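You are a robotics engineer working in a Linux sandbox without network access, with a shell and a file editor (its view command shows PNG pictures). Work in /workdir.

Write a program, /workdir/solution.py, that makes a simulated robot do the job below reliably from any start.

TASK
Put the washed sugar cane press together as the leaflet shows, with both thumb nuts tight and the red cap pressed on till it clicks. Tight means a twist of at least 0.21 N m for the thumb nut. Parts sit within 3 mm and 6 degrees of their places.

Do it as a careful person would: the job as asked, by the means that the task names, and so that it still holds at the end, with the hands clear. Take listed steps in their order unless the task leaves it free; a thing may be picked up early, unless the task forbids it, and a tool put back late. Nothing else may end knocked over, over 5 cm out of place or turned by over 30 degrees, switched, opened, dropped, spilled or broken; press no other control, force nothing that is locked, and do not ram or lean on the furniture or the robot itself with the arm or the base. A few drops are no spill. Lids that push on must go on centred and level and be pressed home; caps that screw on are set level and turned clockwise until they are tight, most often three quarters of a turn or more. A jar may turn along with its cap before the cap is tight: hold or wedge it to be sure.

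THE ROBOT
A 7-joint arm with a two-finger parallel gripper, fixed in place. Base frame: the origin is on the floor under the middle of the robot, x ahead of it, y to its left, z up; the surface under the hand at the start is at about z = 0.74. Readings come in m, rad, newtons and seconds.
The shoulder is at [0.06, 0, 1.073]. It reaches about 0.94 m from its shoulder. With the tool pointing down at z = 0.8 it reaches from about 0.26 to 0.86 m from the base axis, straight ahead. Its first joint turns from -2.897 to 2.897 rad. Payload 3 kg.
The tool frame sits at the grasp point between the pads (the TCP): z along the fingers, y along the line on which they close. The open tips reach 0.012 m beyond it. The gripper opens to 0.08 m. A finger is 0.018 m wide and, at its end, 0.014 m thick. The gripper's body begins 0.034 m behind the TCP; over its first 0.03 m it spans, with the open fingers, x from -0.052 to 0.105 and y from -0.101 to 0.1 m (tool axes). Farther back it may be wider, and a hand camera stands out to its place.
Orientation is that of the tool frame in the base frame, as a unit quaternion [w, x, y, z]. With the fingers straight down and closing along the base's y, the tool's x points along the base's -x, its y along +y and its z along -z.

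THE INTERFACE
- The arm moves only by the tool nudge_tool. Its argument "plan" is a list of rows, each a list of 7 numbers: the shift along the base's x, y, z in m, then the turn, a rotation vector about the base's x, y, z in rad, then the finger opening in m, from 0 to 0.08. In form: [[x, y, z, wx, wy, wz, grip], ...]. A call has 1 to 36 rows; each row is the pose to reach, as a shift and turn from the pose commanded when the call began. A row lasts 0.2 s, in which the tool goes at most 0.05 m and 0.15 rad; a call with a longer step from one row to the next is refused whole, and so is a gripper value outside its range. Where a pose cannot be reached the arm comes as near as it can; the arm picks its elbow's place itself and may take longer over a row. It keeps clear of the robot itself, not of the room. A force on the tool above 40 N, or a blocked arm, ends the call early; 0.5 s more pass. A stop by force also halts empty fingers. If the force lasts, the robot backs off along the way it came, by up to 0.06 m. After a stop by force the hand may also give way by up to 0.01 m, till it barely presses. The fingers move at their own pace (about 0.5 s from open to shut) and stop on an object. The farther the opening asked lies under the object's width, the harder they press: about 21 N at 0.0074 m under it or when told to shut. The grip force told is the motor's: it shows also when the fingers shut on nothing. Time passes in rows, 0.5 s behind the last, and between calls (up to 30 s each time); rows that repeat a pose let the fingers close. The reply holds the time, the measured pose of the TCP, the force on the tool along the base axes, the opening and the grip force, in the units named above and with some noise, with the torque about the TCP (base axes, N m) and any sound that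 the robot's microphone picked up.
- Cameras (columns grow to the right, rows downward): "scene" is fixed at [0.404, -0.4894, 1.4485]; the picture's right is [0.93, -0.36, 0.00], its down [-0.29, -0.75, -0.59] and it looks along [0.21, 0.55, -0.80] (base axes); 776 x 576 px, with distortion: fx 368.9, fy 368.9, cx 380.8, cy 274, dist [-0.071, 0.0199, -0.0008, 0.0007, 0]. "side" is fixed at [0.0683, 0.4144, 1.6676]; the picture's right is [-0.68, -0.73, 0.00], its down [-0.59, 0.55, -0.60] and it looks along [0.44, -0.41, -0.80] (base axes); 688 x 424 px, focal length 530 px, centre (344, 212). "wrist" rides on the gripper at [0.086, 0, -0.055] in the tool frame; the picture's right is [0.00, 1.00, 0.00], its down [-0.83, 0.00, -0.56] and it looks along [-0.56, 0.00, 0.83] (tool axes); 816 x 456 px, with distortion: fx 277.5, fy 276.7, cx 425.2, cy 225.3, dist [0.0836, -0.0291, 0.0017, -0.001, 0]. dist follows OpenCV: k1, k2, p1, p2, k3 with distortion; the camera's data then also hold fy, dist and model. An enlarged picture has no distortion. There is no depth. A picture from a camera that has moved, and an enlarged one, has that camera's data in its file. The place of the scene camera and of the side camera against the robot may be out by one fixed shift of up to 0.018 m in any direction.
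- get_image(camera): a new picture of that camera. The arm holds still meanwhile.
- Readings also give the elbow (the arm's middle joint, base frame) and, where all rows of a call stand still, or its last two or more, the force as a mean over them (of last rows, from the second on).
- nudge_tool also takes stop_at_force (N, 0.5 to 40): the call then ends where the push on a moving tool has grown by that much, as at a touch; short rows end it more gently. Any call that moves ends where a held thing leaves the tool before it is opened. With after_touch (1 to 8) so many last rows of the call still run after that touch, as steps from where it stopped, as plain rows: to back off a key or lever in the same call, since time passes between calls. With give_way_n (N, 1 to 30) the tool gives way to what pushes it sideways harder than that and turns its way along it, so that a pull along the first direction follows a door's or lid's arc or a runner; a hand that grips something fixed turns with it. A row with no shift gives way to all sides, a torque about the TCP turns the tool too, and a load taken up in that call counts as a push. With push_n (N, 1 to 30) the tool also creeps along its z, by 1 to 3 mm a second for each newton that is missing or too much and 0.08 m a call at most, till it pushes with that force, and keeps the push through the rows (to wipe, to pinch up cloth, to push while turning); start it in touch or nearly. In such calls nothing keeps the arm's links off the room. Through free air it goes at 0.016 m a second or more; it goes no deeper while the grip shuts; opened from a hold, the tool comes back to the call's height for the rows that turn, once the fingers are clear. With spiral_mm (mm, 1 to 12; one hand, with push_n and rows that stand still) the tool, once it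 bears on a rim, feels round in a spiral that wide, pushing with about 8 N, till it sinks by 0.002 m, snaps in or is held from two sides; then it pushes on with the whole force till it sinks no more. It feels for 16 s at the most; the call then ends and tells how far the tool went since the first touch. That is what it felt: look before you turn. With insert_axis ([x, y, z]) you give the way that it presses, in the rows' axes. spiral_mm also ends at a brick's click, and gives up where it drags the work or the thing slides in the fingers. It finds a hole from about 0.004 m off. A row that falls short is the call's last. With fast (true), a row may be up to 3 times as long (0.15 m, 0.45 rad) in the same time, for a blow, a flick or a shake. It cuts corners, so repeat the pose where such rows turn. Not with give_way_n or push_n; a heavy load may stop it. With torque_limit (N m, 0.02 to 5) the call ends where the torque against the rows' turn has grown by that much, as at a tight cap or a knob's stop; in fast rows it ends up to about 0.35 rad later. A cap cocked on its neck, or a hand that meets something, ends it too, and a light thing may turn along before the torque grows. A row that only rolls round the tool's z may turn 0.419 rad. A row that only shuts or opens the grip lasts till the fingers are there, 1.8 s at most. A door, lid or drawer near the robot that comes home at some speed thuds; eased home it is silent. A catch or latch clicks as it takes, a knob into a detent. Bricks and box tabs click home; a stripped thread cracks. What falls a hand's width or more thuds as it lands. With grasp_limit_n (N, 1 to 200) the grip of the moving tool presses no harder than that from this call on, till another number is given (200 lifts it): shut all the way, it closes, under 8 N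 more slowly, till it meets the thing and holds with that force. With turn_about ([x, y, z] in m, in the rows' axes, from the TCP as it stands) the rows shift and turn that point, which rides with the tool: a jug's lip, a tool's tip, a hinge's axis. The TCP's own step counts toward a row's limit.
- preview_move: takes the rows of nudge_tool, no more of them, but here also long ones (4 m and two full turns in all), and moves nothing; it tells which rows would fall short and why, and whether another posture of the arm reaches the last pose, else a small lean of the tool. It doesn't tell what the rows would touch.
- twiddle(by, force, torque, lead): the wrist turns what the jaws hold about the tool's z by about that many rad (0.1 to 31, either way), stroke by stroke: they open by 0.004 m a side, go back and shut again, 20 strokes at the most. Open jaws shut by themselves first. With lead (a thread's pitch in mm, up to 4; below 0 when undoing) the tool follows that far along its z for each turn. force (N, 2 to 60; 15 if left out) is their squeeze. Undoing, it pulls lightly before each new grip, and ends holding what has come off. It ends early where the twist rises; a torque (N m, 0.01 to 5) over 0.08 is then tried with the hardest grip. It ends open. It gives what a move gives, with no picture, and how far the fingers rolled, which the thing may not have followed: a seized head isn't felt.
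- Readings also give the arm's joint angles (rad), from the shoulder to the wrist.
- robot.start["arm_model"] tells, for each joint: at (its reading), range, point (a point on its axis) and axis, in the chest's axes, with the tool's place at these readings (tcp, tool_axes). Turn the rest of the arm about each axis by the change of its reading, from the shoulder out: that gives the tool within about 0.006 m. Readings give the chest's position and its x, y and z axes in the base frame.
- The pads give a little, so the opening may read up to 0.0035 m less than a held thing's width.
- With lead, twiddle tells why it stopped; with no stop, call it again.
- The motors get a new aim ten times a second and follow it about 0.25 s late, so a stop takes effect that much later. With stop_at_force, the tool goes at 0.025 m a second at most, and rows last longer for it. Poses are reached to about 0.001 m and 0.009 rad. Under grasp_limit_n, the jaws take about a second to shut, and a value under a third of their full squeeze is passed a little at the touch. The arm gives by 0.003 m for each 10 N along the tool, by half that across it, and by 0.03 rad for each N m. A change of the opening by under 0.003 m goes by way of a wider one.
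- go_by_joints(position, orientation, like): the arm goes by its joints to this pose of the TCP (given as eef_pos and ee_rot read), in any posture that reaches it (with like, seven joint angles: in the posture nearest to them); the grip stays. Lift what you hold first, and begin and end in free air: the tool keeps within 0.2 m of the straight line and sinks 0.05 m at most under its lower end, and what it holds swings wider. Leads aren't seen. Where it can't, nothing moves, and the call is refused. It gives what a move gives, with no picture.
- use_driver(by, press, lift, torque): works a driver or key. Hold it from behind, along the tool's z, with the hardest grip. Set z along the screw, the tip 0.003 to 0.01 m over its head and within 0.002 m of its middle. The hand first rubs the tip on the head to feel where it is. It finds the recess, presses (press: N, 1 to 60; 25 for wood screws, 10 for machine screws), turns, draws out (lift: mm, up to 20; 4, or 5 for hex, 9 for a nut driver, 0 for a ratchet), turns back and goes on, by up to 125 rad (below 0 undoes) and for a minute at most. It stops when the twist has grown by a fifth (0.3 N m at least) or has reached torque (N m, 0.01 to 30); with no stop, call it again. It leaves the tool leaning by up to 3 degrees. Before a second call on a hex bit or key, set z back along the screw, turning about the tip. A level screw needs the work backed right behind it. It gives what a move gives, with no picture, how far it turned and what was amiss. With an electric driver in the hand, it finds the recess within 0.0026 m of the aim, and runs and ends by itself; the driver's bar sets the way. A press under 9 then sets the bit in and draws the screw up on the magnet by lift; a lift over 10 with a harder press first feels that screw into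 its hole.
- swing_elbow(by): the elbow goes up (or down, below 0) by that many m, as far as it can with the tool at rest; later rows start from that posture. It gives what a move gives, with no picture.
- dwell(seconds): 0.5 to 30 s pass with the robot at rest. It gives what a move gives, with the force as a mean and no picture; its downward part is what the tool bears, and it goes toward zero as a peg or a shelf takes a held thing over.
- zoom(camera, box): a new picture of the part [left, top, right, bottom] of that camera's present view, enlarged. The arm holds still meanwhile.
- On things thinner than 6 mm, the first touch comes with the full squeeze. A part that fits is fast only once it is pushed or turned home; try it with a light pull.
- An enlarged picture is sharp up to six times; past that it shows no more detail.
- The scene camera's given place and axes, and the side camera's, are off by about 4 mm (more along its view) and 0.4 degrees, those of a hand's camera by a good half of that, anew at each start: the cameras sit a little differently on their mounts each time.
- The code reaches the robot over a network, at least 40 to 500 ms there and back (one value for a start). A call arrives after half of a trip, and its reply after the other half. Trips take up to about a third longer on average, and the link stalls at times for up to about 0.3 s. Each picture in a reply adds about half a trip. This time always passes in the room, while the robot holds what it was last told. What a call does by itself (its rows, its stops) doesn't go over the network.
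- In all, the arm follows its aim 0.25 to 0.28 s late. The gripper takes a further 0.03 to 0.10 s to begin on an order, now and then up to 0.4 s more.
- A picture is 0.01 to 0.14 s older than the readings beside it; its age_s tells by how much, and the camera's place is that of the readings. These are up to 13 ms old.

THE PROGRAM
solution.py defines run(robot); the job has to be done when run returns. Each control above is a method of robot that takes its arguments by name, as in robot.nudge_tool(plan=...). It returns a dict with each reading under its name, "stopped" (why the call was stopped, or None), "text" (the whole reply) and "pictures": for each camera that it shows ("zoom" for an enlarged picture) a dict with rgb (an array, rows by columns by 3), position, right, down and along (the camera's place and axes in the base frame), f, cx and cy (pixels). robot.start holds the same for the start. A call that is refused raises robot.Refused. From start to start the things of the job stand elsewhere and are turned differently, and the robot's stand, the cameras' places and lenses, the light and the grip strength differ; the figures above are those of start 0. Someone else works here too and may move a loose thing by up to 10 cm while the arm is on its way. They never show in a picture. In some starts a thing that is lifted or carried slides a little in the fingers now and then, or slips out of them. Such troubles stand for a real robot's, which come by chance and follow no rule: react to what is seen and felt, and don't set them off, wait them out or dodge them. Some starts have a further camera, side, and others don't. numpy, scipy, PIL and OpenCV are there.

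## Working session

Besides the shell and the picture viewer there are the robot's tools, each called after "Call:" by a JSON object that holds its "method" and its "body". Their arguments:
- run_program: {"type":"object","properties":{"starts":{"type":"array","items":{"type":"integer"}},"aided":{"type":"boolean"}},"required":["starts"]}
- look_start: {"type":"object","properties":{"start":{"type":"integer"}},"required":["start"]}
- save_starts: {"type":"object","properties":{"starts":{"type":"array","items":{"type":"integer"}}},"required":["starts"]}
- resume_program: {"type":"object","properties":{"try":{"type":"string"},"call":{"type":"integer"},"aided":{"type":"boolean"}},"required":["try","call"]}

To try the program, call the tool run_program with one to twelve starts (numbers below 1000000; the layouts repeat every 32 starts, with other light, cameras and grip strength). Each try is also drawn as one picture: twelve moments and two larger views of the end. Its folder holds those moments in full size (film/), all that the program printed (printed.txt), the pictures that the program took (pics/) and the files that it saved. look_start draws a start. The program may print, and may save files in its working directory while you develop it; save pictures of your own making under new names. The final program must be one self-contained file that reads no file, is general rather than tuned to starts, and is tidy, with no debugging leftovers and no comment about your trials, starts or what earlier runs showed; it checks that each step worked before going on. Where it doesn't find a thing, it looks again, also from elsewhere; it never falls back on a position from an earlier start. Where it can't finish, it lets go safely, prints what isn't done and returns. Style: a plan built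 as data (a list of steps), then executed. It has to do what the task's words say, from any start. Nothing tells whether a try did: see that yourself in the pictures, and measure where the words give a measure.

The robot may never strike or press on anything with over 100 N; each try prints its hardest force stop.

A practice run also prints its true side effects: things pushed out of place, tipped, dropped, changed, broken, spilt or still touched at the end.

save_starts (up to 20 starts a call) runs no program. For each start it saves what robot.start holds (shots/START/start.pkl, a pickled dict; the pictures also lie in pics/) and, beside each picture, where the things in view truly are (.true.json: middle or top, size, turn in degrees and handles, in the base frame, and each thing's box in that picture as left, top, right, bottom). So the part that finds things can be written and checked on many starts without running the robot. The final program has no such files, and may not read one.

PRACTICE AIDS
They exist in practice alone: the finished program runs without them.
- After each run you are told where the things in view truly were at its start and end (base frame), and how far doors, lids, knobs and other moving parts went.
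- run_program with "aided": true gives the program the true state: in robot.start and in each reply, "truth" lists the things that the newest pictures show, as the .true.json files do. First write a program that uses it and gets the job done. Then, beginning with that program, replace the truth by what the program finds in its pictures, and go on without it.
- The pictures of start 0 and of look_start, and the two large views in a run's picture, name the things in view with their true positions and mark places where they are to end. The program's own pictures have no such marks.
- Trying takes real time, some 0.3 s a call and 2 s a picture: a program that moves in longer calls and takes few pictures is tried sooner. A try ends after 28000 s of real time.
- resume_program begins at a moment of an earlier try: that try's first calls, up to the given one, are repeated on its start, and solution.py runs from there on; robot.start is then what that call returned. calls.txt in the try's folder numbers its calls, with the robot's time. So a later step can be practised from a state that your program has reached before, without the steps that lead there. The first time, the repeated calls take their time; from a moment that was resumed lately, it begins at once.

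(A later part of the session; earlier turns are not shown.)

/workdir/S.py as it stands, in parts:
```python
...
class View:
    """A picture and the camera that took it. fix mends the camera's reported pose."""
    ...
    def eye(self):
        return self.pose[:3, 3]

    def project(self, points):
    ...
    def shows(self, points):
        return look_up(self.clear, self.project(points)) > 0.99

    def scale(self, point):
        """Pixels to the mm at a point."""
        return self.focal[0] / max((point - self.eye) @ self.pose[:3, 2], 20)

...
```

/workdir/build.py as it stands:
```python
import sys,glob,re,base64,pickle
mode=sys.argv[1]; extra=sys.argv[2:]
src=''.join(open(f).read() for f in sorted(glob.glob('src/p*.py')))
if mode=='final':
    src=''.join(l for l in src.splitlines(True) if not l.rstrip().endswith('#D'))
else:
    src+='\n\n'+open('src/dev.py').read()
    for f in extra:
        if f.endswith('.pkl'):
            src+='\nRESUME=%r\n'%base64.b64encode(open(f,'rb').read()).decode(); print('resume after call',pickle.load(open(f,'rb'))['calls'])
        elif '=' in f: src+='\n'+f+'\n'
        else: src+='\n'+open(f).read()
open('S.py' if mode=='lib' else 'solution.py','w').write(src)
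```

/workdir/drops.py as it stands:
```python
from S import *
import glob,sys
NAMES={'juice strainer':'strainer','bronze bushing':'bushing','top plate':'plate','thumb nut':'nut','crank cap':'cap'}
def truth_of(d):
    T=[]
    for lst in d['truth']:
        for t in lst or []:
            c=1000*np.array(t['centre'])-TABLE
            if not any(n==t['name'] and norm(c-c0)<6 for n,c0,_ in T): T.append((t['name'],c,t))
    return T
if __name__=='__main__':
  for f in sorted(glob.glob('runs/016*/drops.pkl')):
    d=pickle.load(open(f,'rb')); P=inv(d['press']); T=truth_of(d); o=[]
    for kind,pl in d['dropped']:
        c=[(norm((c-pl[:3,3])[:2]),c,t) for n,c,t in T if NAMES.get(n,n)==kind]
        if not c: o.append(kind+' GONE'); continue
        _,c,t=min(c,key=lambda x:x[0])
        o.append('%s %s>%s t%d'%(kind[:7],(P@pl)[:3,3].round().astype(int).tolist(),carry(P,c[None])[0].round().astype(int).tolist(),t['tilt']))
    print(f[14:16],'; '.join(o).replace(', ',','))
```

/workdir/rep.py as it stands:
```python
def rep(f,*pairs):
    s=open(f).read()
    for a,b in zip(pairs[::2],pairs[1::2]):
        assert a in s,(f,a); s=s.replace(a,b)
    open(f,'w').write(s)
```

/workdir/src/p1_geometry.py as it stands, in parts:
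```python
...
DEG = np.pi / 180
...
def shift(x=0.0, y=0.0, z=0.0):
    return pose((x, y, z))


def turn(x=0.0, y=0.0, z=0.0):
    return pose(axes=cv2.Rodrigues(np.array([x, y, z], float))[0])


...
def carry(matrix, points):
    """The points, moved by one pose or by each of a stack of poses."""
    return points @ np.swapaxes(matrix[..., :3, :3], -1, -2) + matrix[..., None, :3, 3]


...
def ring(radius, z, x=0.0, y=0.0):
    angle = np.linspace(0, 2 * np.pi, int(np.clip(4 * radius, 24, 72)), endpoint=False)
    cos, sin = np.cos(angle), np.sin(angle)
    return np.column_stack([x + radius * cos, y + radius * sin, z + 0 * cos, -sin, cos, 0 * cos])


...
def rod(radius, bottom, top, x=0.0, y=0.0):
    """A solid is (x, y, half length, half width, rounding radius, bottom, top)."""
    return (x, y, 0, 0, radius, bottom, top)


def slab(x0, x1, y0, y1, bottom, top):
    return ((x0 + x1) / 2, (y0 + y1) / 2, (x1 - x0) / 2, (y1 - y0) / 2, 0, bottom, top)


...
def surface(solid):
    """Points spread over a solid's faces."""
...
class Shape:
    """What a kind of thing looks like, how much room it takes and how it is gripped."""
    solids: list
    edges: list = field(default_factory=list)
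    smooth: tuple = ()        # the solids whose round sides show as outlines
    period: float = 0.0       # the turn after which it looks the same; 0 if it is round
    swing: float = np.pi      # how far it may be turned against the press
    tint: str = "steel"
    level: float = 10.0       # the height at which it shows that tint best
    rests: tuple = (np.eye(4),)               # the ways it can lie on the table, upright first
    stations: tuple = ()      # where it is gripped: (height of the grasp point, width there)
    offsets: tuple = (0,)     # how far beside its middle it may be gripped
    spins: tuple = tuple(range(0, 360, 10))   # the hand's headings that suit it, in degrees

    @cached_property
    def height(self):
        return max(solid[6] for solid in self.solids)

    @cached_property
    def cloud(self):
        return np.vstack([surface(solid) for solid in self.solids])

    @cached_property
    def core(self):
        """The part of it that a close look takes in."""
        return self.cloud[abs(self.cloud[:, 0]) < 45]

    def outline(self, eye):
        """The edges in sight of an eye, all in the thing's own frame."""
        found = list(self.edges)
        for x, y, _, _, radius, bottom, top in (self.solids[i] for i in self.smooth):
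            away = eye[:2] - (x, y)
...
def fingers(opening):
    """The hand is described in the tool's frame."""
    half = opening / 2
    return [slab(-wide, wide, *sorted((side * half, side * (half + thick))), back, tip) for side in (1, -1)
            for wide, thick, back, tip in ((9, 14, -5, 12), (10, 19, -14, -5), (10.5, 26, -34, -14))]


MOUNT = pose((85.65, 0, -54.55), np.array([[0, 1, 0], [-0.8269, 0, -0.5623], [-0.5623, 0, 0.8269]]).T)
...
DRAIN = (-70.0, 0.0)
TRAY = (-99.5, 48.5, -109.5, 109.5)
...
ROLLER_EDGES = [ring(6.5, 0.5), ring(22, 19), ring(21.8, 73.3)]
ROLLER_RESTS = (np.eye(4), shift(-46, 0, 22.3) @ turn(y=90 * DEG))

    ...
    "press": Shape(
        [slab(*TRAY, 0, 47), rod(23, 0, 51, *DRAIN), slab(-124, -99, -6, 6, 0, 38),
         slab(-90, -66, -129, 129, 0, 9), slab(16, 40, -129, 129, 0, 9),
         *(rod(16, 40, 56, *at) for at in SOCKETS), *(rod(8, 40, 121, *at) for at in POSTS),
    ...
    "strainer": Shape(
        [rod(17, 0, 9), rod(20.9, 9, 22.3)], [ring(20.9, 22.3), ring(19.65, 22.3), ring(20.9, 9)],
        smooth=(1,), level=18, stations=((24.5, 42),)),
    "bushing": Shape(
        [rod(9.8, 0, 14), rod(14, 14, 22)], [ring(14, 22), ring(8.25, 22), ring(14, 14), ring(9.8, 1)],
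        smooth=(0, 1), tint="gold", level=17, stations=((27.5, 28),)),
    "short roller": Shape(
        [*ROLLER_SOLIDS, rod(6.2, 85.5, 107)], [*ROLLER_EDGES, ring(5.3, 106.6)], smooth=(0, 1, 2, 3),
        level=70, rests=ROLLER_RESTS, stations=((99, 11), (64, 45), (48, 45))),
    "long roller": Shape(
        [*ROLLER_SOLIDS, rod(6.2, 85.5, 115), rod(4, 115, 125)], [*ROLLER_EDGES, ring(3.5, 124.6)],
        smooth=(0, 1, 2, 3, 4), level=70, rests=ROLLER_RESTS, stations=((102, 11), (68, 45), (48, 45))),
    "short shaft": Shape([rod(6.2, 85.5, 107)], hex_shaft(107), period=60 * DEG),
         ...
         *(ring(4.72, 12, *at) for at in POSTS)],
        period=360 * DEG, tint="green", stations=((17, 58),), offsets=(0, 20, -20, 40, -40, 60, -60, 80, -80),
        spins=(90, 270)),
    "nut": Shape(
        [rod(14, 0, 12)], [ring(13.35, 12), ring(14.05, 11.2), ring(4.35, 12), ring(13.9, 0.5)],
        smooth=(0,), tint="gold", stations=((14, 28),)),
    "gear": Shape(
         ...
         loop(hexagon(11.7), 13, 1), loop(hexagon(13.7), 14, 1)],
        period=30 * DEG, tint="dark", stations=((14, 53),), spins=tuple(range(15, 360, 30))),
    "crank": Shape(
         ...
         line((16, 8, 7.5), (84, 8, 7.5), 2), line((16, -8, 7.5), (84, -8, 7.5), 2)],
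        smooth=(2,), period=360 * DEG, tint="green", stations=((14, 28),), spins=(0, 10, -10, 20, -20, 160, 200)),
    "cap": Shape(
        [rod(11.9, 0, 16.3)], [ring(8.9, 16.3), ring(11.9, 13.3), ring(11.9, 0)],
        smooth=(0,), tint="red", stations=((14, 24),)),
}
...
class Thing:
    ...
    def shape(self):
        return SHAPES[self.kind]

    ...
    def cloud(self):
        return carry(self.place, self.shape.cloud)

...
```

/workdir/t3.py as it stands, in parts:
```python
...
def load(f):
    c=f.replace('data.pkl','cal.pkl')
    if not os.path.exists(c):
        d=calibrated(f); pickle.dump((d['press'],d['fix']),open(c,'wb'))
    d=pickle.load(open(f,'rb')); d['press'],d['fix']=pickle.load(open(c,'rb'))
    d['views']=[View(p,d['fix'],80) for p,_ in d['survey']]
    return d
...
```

View /workdir/tmp/a.png

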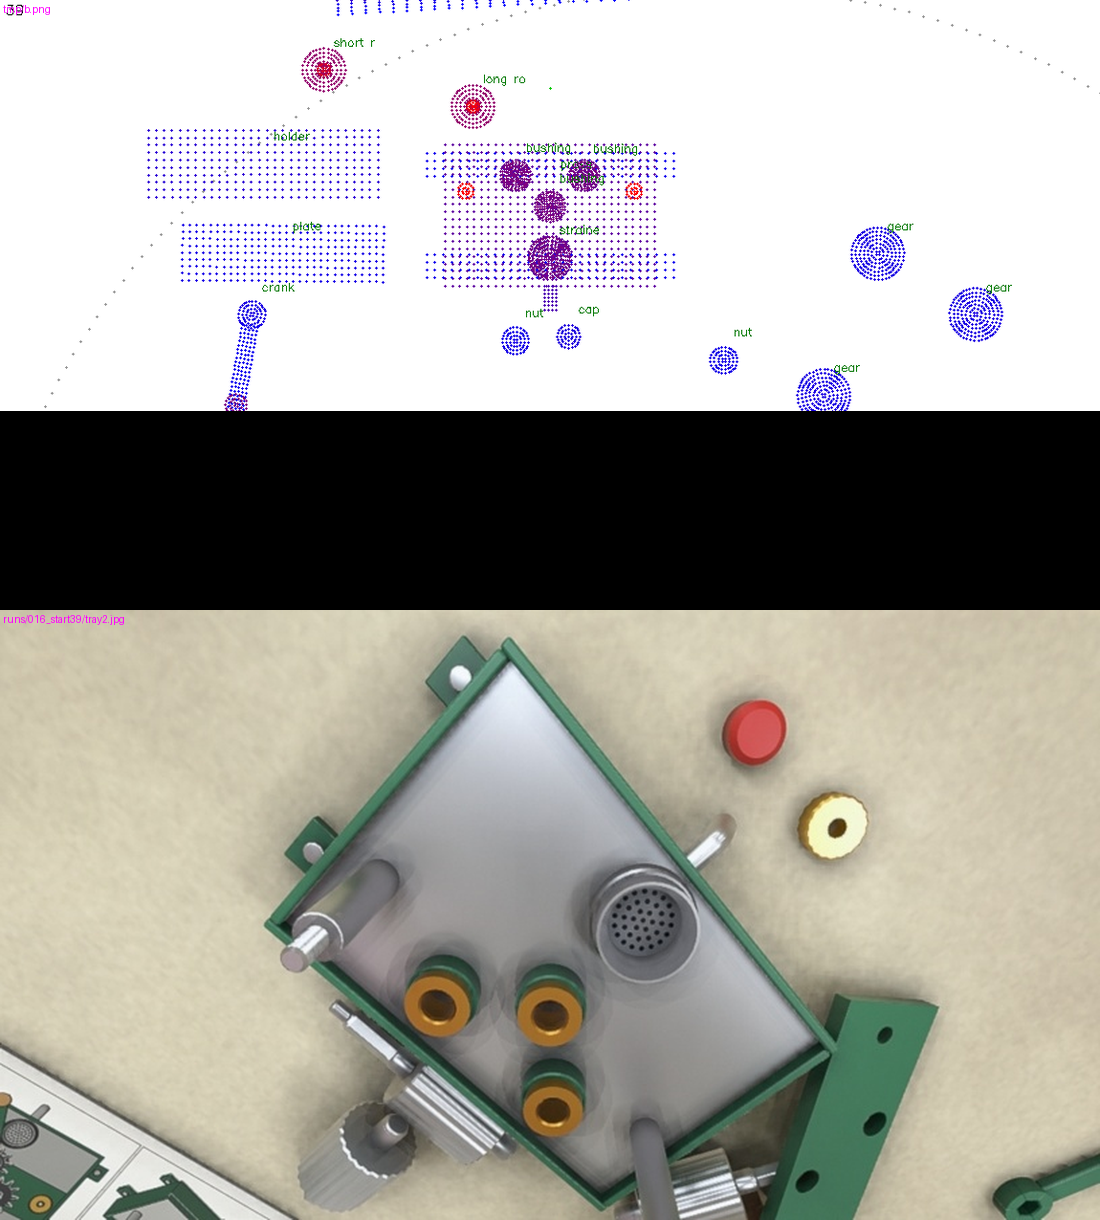

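```bash
cd /workdir
python3 - <<'E'
from rep import rep
rep('src/p1_geometry.py',
'''    rests: tuple = (np.eye(4),)               # the ways it can lie on the table, upright first
    stations: tuple = ()      # where it is gripped: (height of the grasp point, width there)
    offsets: tuple = (0,)     # how far beside its middle it may be gripped
''','''    rests: tuple = (np.eye(4),)               # the usual ways for it to lie on the table, upright first
    topple: float = 180.0     # how far from these it may come to lie after a fall, in degrees
    steady: float = 15.0      # the tilt from which it still falls back on its foot, in degrees
    stations: tuple = ()      # where it is gripped: the grasp point and the width there, the usual one first
''',
'''    @cached_property
    def core(self):''','''    @cached_property
    def middle(self):
        return (self.cloud.min(axis=0) + self.cloud.max(axis=0)) / 2

    @cached_property
    def size(self):
        return norm(self.cloud - self.middle, axis=1).max()

    @cached_property
    def core(self):''',
'''[slab(*TRAY, 0, 47), rod(23, 0, 51, *DRAIN), slab(-124, -99, -6, 6, 0, 38),
''','''[slab(*TRAY, 0, 40), rod(23, 40, 51, *DRAIN), slab(-124, -99, -6, 6, 0, 38),
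         *(slab(x - 2.5, x + 2.5, *TRAY[2:], 40, 47) for x in (-97, 46)),
         *(slab(*TRAY[:2], y - 2.5, y + 2.5, 40, 47) for y in (-107, 107)),
''',
'''[ring(20.9, 22.3), ring(19.65, 22.3), ring(20.9, 9)],
        smooth=(1,), level=18, stations=((24.5, 42),)),''','''[ring(20.9, 22.3), ring(19.65, 22.3), ring(20.9, 9), ring(17, 0)],
        smooth=(0, 1), level=18, stations=((0, 0, 24.5, 42), (0, 0, 17, 42))),''',
'''[ring(14, 22), ring(8.25, 22), ring(14, 14), ring(9.8, 1)],
        smooth=(0, 1), tint="gold", level=17, stations=((27.5, 28),)),''','''
        [ring(14, 22), ring(8.25, 22), ring(14, 14), ring(9.8, 1), ring(7.25, 0)],
        smooth=(0, 1), tint="gold", level=17, stations=((0, 0, 27.5, 28), (0, 0, 17, 28))),''',
'''level=70, rests=ROLLER_RESTS, stations=((99, 11), (64, 45), (48, 45))),''','''level=70, rests=ROLLER_RESTS, steady=0, stations=((0, 0, 99, 11), *BARREL)),''',
'''level=70, rests=ROLLER_RESTS, stations=((102, 11), (68, 45), (48, 45))),''','''level=70, rests=ROLLER_RESTS, steady=0, stations=((0, 0, 102, 11), *BARREL)),''',
'''ROLLER_RESTS = (''','''BARREL = ((0, 0, 48, 45), (0, 0, 65, 45), (0, 0, 32, 45))
ROLLER_RESTS = (''',
'''tint="green", stations=((17, 58),), offsets=(0, 20, -20, 40, -40, 60, -60, 80, -80),
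        spins=(90, 270)),''','''tint="green", topple=26, steady=0,
        stations=tuple((0, y, 17, 58) for y in (0, 15, -15, 30, -30)), spins=(90, 270)),''',
'''tint="gold", stations=((14, 28),)),''','''tint="gold", topple=90, stations=((0, 0, 14, 28), (0, 0, 6, 28))),''',
'''tint="dark", stations=((14, 53),), spins''','''tint="dark", topple=70, stations=((0, 0, 14, 53),), spins''',
'''tint="green", stations=((14, 28),), spins=(0, 10, -10, 20, -20, 160, 200)),''','''tint="green", topple=20, steady=10,
        rests=(np.eye(4), shift(z=14) @ turn(x=90 * DEG), shift(z=14) @ turn(x=-90 * DEG)),
        stations=((0, 0, 14, 28), (96, 0, 45, 21)), spins=(0, 10, -10, 20, -20, 160, 200, 90, 270)),''',
'''tint="red", stations=((14, 24),)),''','''tint="red", stations=((0, 0, 14, 24), (0, 0, 8, 24))),''')
E
sed -i 's/\[rod(9.8, 0, 14), rod(14, 14, 22)\], $/[rod(9.8, 0, 14), rod(14, 14, 22)],/' src/p1_geometry.py
python3 build.py lib
cat > t12.py <<'E'
from drops import *
def mkview(d):
    v=View.__new__(View); vars(v).update(d['view']); v.rgb=cv2.imdecode(d['rgb'],1); v.grains={}
    v.clear=np.ones(v.rgb.shape[:2],np.float32)
    for solid in fingers(d['gap']):
        c=v.project(carry(v.reported@inv(MOUNT),surface(solid))); cv2.fillConvexPoly(v.clear,cv2.convexHull(c.astype(np.int32)),0)
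    return v
if __name__=='__main__':
    ims=[]
    for s,c in ((4,(12,-202,8)),(34,(74,-51,11)),(33,(32,-66,52)),(13,(-17,-1,61))):
        d=pickle.load(open(f'runs/016_start{s}/drops.pkl','rb')); p=carry(d['press'],np.array([c],float))[0]
        vs=[mkview(v) for v in d['views']+pickle.load(open(f'runs/016_start{s}/survey2.pkl','rb'))['views']]
        vs=[v for v in vs if v.shows(p[None])[0]][:5]
        row=[cv2.resize(cv2.getRectSubPix(v.rgb,(int(50*v.scale(p)),)*2,tuple(v.project(p).astype(float))),(220,220),interpolation=cv2.INTER_CUBIC) for v in vs]
        ims.append(np.hstack((row+[np.zeros((220,220,3),np.uint8)]*5)[:5]))
    cv2.imwrite('tmp/a.png',np.vstack(ims)[...,::-1])
E
python3 t12.py
```

```text
(no output)
```

View /workdir/tmp/a.png

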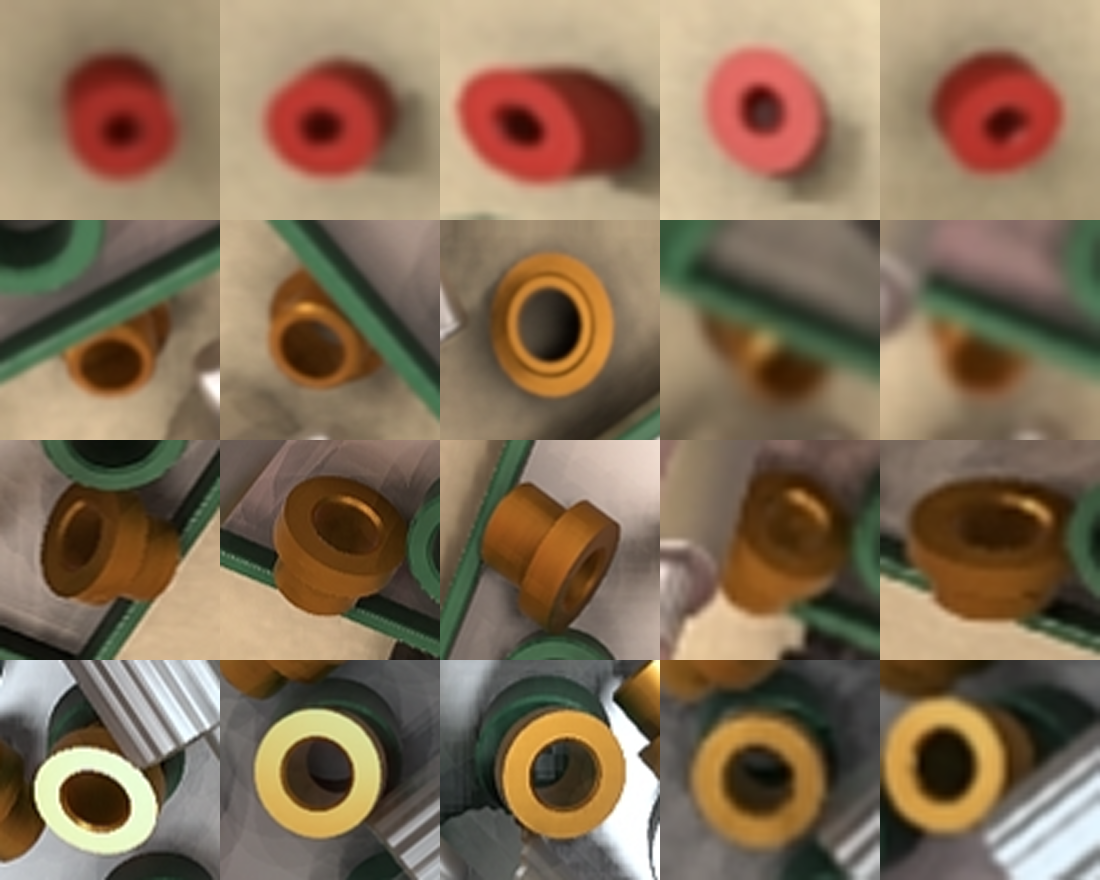

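```bash
cd /workdir && wc -l src/*.py && cat build.py && cat src/p1_geometry.py
```

```text
   53 src/dev.py
  329 src/p1_geometry.py
  188 src/p2_vision.py
  141 src/p3_detect.py
  182 src/p4_arm.py
  174 src/p5_plan.py
  394 src/p6_job.py
 1461 total
import sys,glob,re,base64,pickle
mode=sys.argv[1]; extra=sys.argv[2:]
src=''.join(open(f).read() for f in sorted(glob.glob('src/p*.py')))
if mode=='final':
    src=''.join(l for l in src.splitlines(True) if not l.rstrip().endswith('#D'))
else:
    src+='\n\n'+open('src/dev.py').read()
    for f in extra:
        if f.endswith('.pkl'):
            src+='\nRESUME=%r\n'%base64.b64encode(open(f,'rb').read()).decode(); print('resume after call',pickle.load(open(f,'rb'))['calls'])
        elif '=' in f: src+='\n'+f+'\n'
        else: src+='\n'+open(f).read()
open('S.py' if mode=='lib' else 'solution.py','w').write(src)
"""Put the sugar cane press together as its leaflet shows.

The job is the list PLAN. Every part is found with the hand camera, measured again in the
fingers, set in its seat under force control and checked there before the next one is taken.

Lengths are in mm and angles in rad; z counts from the table top. A pose is a 4 x 4 matrix.
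"""
from collections import Counter
from contextlib import suppress
from dataclasses import dataclass, field
from functools import cached_property
from itertools import islice, product

import cv2
import numpy as np
from numpy.linalg import inv, norm
from scipy.spatial import KDTree
from scipy.spatial.transform import Rotation

DEG = np.pi / 180
TABLE = np.array([0.0, 0.0, 740.0])
SHOULDER = np.array([60.0, 0.0, 333.0])


class Trouble(Exception):
    """A step went wrong in a way that another attempt may mend."""


# ---------------------------------------------------------------- poses

def pose(place=(0, 0, 0), axes=None):
    matrix = np.eye(4)
    matrix[:3, 3] = place
    if axes is not None:
        matrix[:3, :3] = axes
    return matrix


def shift(x=0.0, y=0.0, z=0.0):
    return pose((x, y, z))


def turn(x=0.0, y=0.0, z=0.0):
    return pose(axes=cv2.Rodrigues(np.array([x, y, z], float))[0])


def twist(six):
    return shift(*six[:3]) @ turn(*six[3:])


def upright(x, y, yaw=0.0, z=0.0):
    return shift(x, y, z) @ turn(z=yaw)


def carry(matrix, points):
    """The points, moved by one pose or by each of a stack of poses."""
    return points @ np.swapaxes(matrix[..., :3, :3], -1, -2) + matrix[..., None, :3, 3]


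def turn_between(start, end):
    return Rotation.from_matrix(end[:3, :3] @ start[:3, :3].T).as_rotvec()


def heading(vector):
    return np.arctan2(vector[1], vector[0])


def wrap(angle, period=2 * np.pi):
    return (angle + period / 2) % period - period / 2


def tilt(matrix):
    return np.arccos(np.clip(matrix[2, 2], -1, 1))


def apart(one, other):
    """The distance of two poses in plan view."""
    return norm(one[:2, 3] - other[:2, 3])


def unit(vectors):
    return vectors / (norm(vectors, axis=-1, keepdims=True) + 1e-12)


# ---------------------------------------------------------------- shapes

def line(start, end, step=1.5):
    """Points along an edge, each followed by the edge's direction."""
    start, end = np.array(start, float), np.array(end, float)
    count = max(1, round(norm(end - start) / step))
    points = start + np.outer((np.arange(count) + 0.5) / count, end - start)
    return np.hstack([points, np.tile(unit(end - start), (count, 1))])


def loop(corners, z, step=1.5):
    corners = [(x, y, z) for x, y in corners]
    return np.vstack([line(a, b, step) for a, b in zip(corners, corners[1:] + corners[:1])])


def ring(radius, z, x=0.0, y=0.0):
    angle = np.linspace(0, 2 * np.pi, int(np.clip(4 * radius, 24, 72)), endpoint=False)
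    cos, sin = np.cos(angle), np.sin(angle)
    return np.column_stack([x + radius * cos, y + radius * sin, z + 0 * cos, -sin, cos, 0 * cos])


def rectangle(x0, x1, y0, y1):
    return [(x0, y0), (x1, y0), (x1, y1), (x0, y1)]


def hexagon(flats, phase=0.0):
    angles = phase + np.arange(6) * 60 * DEG
    return [(flats / 3 ** 0.5 * np.cos(a), flats / 3 ** 0.5 * np.sin(a)) for a in angles]


def teeth(flank, z):
    """The flanks and tips of the twelve teeth of a gear, from the corners of one flank."""
    corners = [(x, y, z) for x, y in flank] + [(x, -y, z) for x, y in flank[::-1]]
    tooth = np.vstack([line(a, b, 2) for a, b in zip(corners, corners[1:])])
    return np.vstack([(tooth.reshape(-1, 3) @ turn(z=k * 30 * DEG)[:3, :3]).reshape(-1, 6)
                      for k in range(12)])


def rod(radius, bottom, top, x=0.0, y=0.0):
    """A solid is (x, y, half length, half width, rounding radius, bottom, top)."""
    return (x, y, 0, 0, radius, bottom, top)


def slab(x0, x1, y0, y1, bottom, top):
    return ((x0 + x1) / 2, (y0 + y1) / 2, (x1 - x0) / 2, (y1 - y0) / 2, 0, bottom, top)


def beside(solid, x, y):
    """How far points lie outside a solid's outline in plan view (below 0: inside)."""
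    u, v = abs(x - solid[0]) - solid[2], abs(y - solid[1]) - solid[3]
    return np.hypot(np.maximum(u, 0), np.maximum(v, 0)) + np.minimum(np.maximum(u, v), 0) - solid[4]


def outside(solid, points):
    """How far points lie outside a solid (below 0: inside)."""
    u = beside(solid, points[..., 0], points[..., 1])
    v = np.maximum(solid[5] - points[..., 2], points[..., 2] - solid[6])
    return np.hypot(np.maximum(u, 0), np.maximum(v, 0)) + np.minimum(np.maximum(u, v), 0)


def surface(solid):
    """Points spread over a solid's faces."""
    x, y, long, wide, radius, bottom, top = solid
    step = max(4.5, max(long, wide) / 14)
    axes = [np.linspace(-half, half, int(2 * half / step) + 2)
            for half in (long + radius, wide + radius, (top - bottom) / 2)]
    cube = np.stack(np.meshgrid(*axes, indexing="ij"), axis=-1)
    shell = np.ones(cube.shape[:3], bool)
    shell[1:-1, 1:-1, 1:-1] = False
    points = cube[shell]
    if radius:
        points[:, :2] = unit(points[:, :2]) * abs(points[:, :2]).max(axis=1, keepdims=True)
    return points + (x, y, (top + bottom) / 2)


def hidden(points, eye, solids, skin):
    """Which points the solids, made thinner by skin, hide from the eye."""
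    steps = np.cumsum(np.linspace(0.8, 6, 24))
    rays = points[:, None] + unit(eye - points)[:, None] * steps[:, None]
    covered = np.zeros(len(points), bool)
    for solid in solids:
        level = (rays[..., 2] > solid[5] + skin / 3) & (rays[..., 2] < solid[6] - skin)
        covered |= (level & (beside(solid, rays[..., 0], rays[..., 1]) < -skin)).any(axis=1)
    return covered


@dataclass
class Shape:
    """What a kind of thing looks like, how much room it takes and how it is gripped."""
    solids: list
    edges: list = field(default_factory=list)
    smooth: tuple = ()        # the solids whose round sides show as outlines
    period: float = 0.0       # the turn after which it looks the same; 0 if it is round
    swing: float = np.pi      # how far it may be turned against the press
    tint: str = "steel"
    level: float = 10.0       # the height at which it shows that tint best
    rests: tuple = (np.eye(4),)               # the usual ways for it to lie on the table, upright first
    topple: float = 180.0     # how far from these it may come to lie after a fall, in degrees
    steady: float = 15.0      # the tilt from which it still falls back on its foot, in degrees
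    stations: tuple = ()      # where it is gripped: the grasp point and the width there, the usual one first
    spins: tuple = tuple(range(0, 360, 10))   # the hand's headings that suit it, in degrees

    @cached_property
    def height(self):
        return max(solid[6] for solid in self.solids)

    @cached_property
    def cloud(self):
        return np.vstack([surface(solid) for solid in self.solids])

    @cached_property
    def middle(self):
        return (self.cloud.min(axis=0) + self.cloud.max(axis=0)) / 2

    @cached_property
    def size(self):
        return norm(self.cloud - self.middle, axis=1).max()

    @cached_property
    def core(self):
        """The part of it that a close look takes in."""
        return self.cloud[abs(self.cloud[:, 0]) < 45]

    def outline(self, eye):
        """The edges in sight of an eye, all in the thing's own frame."""
        found = list(self.edges)
        for x, y, _, _, radius, bottom, top in (self.solids[i] for i in self.smooth):
            away = eye[:2] - (x, y)
            if norm(away) > 2 * radius:
                for side in (1, -1):
                    angle = heading(away) + side * np.arccos(radius / norm(away))
                    foot = (x + radius * np.cos(angle), y + radius * np.sin(angle))
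                    found.append(line((*foot, bottom + 1), (*foot, top - 1)))
        found = np.vstack(found)
        return found[~hidden(found[:, :3], eye, self.solids, 1.1)]


def block(long, wide, high, **more):
    corners = rectangle(-long / 2, long / 2, -wide / 2, wide / 2)
    edges = [loop(corners, 0, 8), loop(corners, high, 8), *(line((*at, 0), (*at, high), 8) for at in corners)]
    return Shape([slab(-long / 2, long / 2, -wide / 2, wide / 2, 0, high)], edges, period=180 * DEG, **more)


def fingers(opening):
    """The hand is described in the tool's frame."""
    half = opening / 2
    return [slab(-wide, wide, *sorted((side * half, side * (half + thick))), back, tip) for side in (1, -1)
            for wide, thick, back, tip in ((9, 14, -5, 12), (10, 19, -14, -5), (10.5, 26, -34, -14))]


MOUNT = pose((85.65, 0, -54.55), np.array([[0, 1, 0], [-0.8269, 0, -0.5623], [-0.5623, 0, 0.8269]]).T)
PALM = [slab(-23, 23, -102, 101, -50, -34), slab(-32, 32, -103, 103, -105, -50), slab(-52, -30, -19, 19, -97, -42),
        slab(66, 112, -15, 15, -86, -45), slab(30, 66, -15, 15, -105, -66), rod(52, -250, -105)]


def hex_shaft(top):
    return [loop(hexagon(9.0), top, 0.8), loop(hexagon(11.0), top - 1, 0.8),
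            *(line((x, y, 87), (x, y, top - 2), 2) for x, y in hexagon(11.0))]


FRONT, LEFT, RIGHT = (-16.1, 0.0), (16.3, 36.0), (16.3, -36.0)
SOCKETS = (FRONT, LEFT, RIGHT)
POSTS = ((0.0, 88.0), (0.0, -88.0))
DRAIN = (-70.0, 0.0)
TRAY = (-99.5, 48.5, -109.5, 109.5)
ROLLER_SOLIDS = [rod(7, 0, 18.5), rod(22.3, 18.5, 73.5), rod(7, 73.5, 85.5)]
ROLLER_EDGES = [ring(6.5, 0.5), ring(22, 19), ring(21.8, 73.3)]
BARREL = ((0, 0, 48, 45), (0, 0, 65, 45), (0, 0, 32, 45))
ROLLER_RESTS = (np.eye(4), shift(-46, 0, 22.3) @ turn(y=90 * DEG))

SHAPES = {
    "press": Shape(
        [slab(*TRAY, 0, 40), rod(23, 40, 51, *DRAIN), slab(-124, -99, -6, 6, 0, 38),
         *(slab(x - 2.5, x + 2.5, *TRAY[2:], 40, 47) for x in (-97, 46)),
         *(slab(*TRAY[:2], y - 2.5, y + 2.5, 40, 47) for y in (-107, 107)),
         slab(-90, -66, -129, 129, 0, 9), slab(16, 40, -129, 129, 0, 9),
         *(rod(16, 40, 56, *at) for at in SOCKETS), *(rod(8, 40, 121, *at) for at in POSTS),
         *(rod(4, 121, 142.5, *at) for at in POSTS)],
        [*(ring(radius, 56.5, *at) for at in SOCKETS for radius in (11.2, 15.0)),
         ring(18.3, 51.5, *DRAIN), ring(21.9, 51.5, *DRAIN)], period=360 * DEG),
    "leaflet": Shape(
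        [slab(0, 306, -210, 210, -4, 0)], [loop(rectangle(0, 306, -210, 210), 0, 8)],
        period=360 * DEG, swing=36 * DEG, level=0, rests=(turn(y=-60 * DEG),)),
    "carton": block(130, 200, 170, tint="gold", level=0),
    "holder": block(70, 240, 21, tint="gold", level=18),
    "strainer": Shape(
        [rod(17, 0, 9), rod(20.9, 9, 22.3)], [ring(20.9, 22.3), ring(19.65, 22.3), ring(20.9, 9), ring(17, 0)],
        smooth=(0, 1), level=18, stations=((0, 0, 24.5, 42), (0, 0, 17, 42))),
    "bushing": Shape(
        [rod(9.8, 0, 14), rod(14, 14, 22)],
        [ring(14, 22), ring(8.25, 22), ring(14, 14), ring(9.8, 1), ring(7.25, 0)],
        smooth=(0, 1), tint="gold", level=17, stations=((0, 0, 27.5, 28), (0, 0, 17, 28))),
    "short roller": Shape(
        [*ROLLER_SOLIDS, rod(6.2, 85.5, 107)], [*ROLLER_EDGES, ring(5.3, 106.6)], smooth=(0, 1, 2, 3),
        level=70, rests=ROLLER_RESTS, steady=0, stations=((0, 0, 99, 11), *BARREL)),
    "long roller": Shape(
        [*ROLLER_SOLIDS, rod(6.2, 85.5, 115), rod(4, 115, 125)], [*ROLLER_EDGES, ring(3.5, 124.6)],
        smooth=(0, 1, 2, 3, 4), level=70, rests=ROLLER_RESTS, steady=0, stations=((0, 0, 102, 11), *BARREL)),
    "short shaft": Shape([rod(6.2, 85.5, 107)], hex_shaft(107), period=60 * DEG),
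    "long shaft": Shape([rod(6.2, 85.5, 115), rod(4.6, 115, 125)],
                        [*hex_shaft(115), ring(3.5, 124.6)], period=60 * DEG),
    "plate": Shape(
        [slab(-29, 29, -105, 105, 0, 12)],
        [loop(rectangle(-29, 29, -105, 105), 12, 4), *(ring(7.62, 12, *at) for at in SOCKETS),
         *(ring(4.72, 12, *at) for at in POSTS)],
        period=360 * DEG, tint="green", topple=26, steady=0,
        stations=tuple((0, y, 17, 58) for y in (0, 15, -15, 30, -30)), spins=(90, 270)),
    "nut": Shape(
        [rod(14, 0, 12)], [ring(13.35, 12), ring(14.05, 11.2), ring(4.35, 12), ring(13.9, 0.5)],
        smooth=(0,), tint="gold", topple=90, stations=((0, 0, 14, 28), (0, 0, 6, 28))),
    "gear": Shape(
        [rod(27.3, 0, 14)],
        [teeth([(19, 2.4), (22.7, 2.2), (26.9, 0.85)], 13.3), teeth([(19, 1.6), (22.7, 1.4), (25.9, 0.3)], 14),
         loop(hexagon(11.7), 13, 1), loop(hexagon(13.7), 14, 1)],
        period=30 * DEG, tint="dark", topple=70, stations=((0, 0, 14, 53),), spins=tuple(range(15, 360, 30))),
    "crank": Shape(
        [rod(14, 0, 14), slab(12, 104, -8, 8, 0, 8), rod(11, 8, 62, x=96)],
        [ring(13.45, 14), ring(14.25, 13.2), loop(hexagon(11.9, 30 * DEG), 13, 1), loop(hexagon(13.9, 30 * DEG), 14, 1),
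         line((16, 8, 7.5), (84, 8, 7.5), 2), line((16, -8, 7.5), (84, -8, 7.5), 2)],
        smooth=(2,), period=360 * DEG, tint="green", topple=20, steady=10,
        rests=(np.eye(4), shift(z=14) @ turn(x=90 * DEG), shift(z=14) @ turn(x=-90 * DEG)),
        stations=((0, 0, 14, 28), (96, 0, 45, 21)), spins=(0, 10, -10, 20, -20, 160, 200, 90, 270)),
    "cap": Shape(
        [rod(11.9, 0, 16.3)], [ring(8.9, 16.3), ring(11.9, 13.3), ring(11.9, 0)],
        smooth=(0,), tint="red", stations=((0, 0, 14, 24), (0, 0, 8, 24))),
}


@dataclass(eq=False)
class Thing:
    kind: str
    place: np.ndarray
    fixed: bool = False       # the press, and every part once it sits in its seat

    @property
    def shape(self):
        return SHAPES[self.kind]

    @property
    def cloud(self):
        return carry(self.place, self.shape.cloud)

    def distance(self, points):
        local = carry(inv(self.place), points)
        return np.min([outside(solid, local) for solid in self.shape.solids], axis=0)
```

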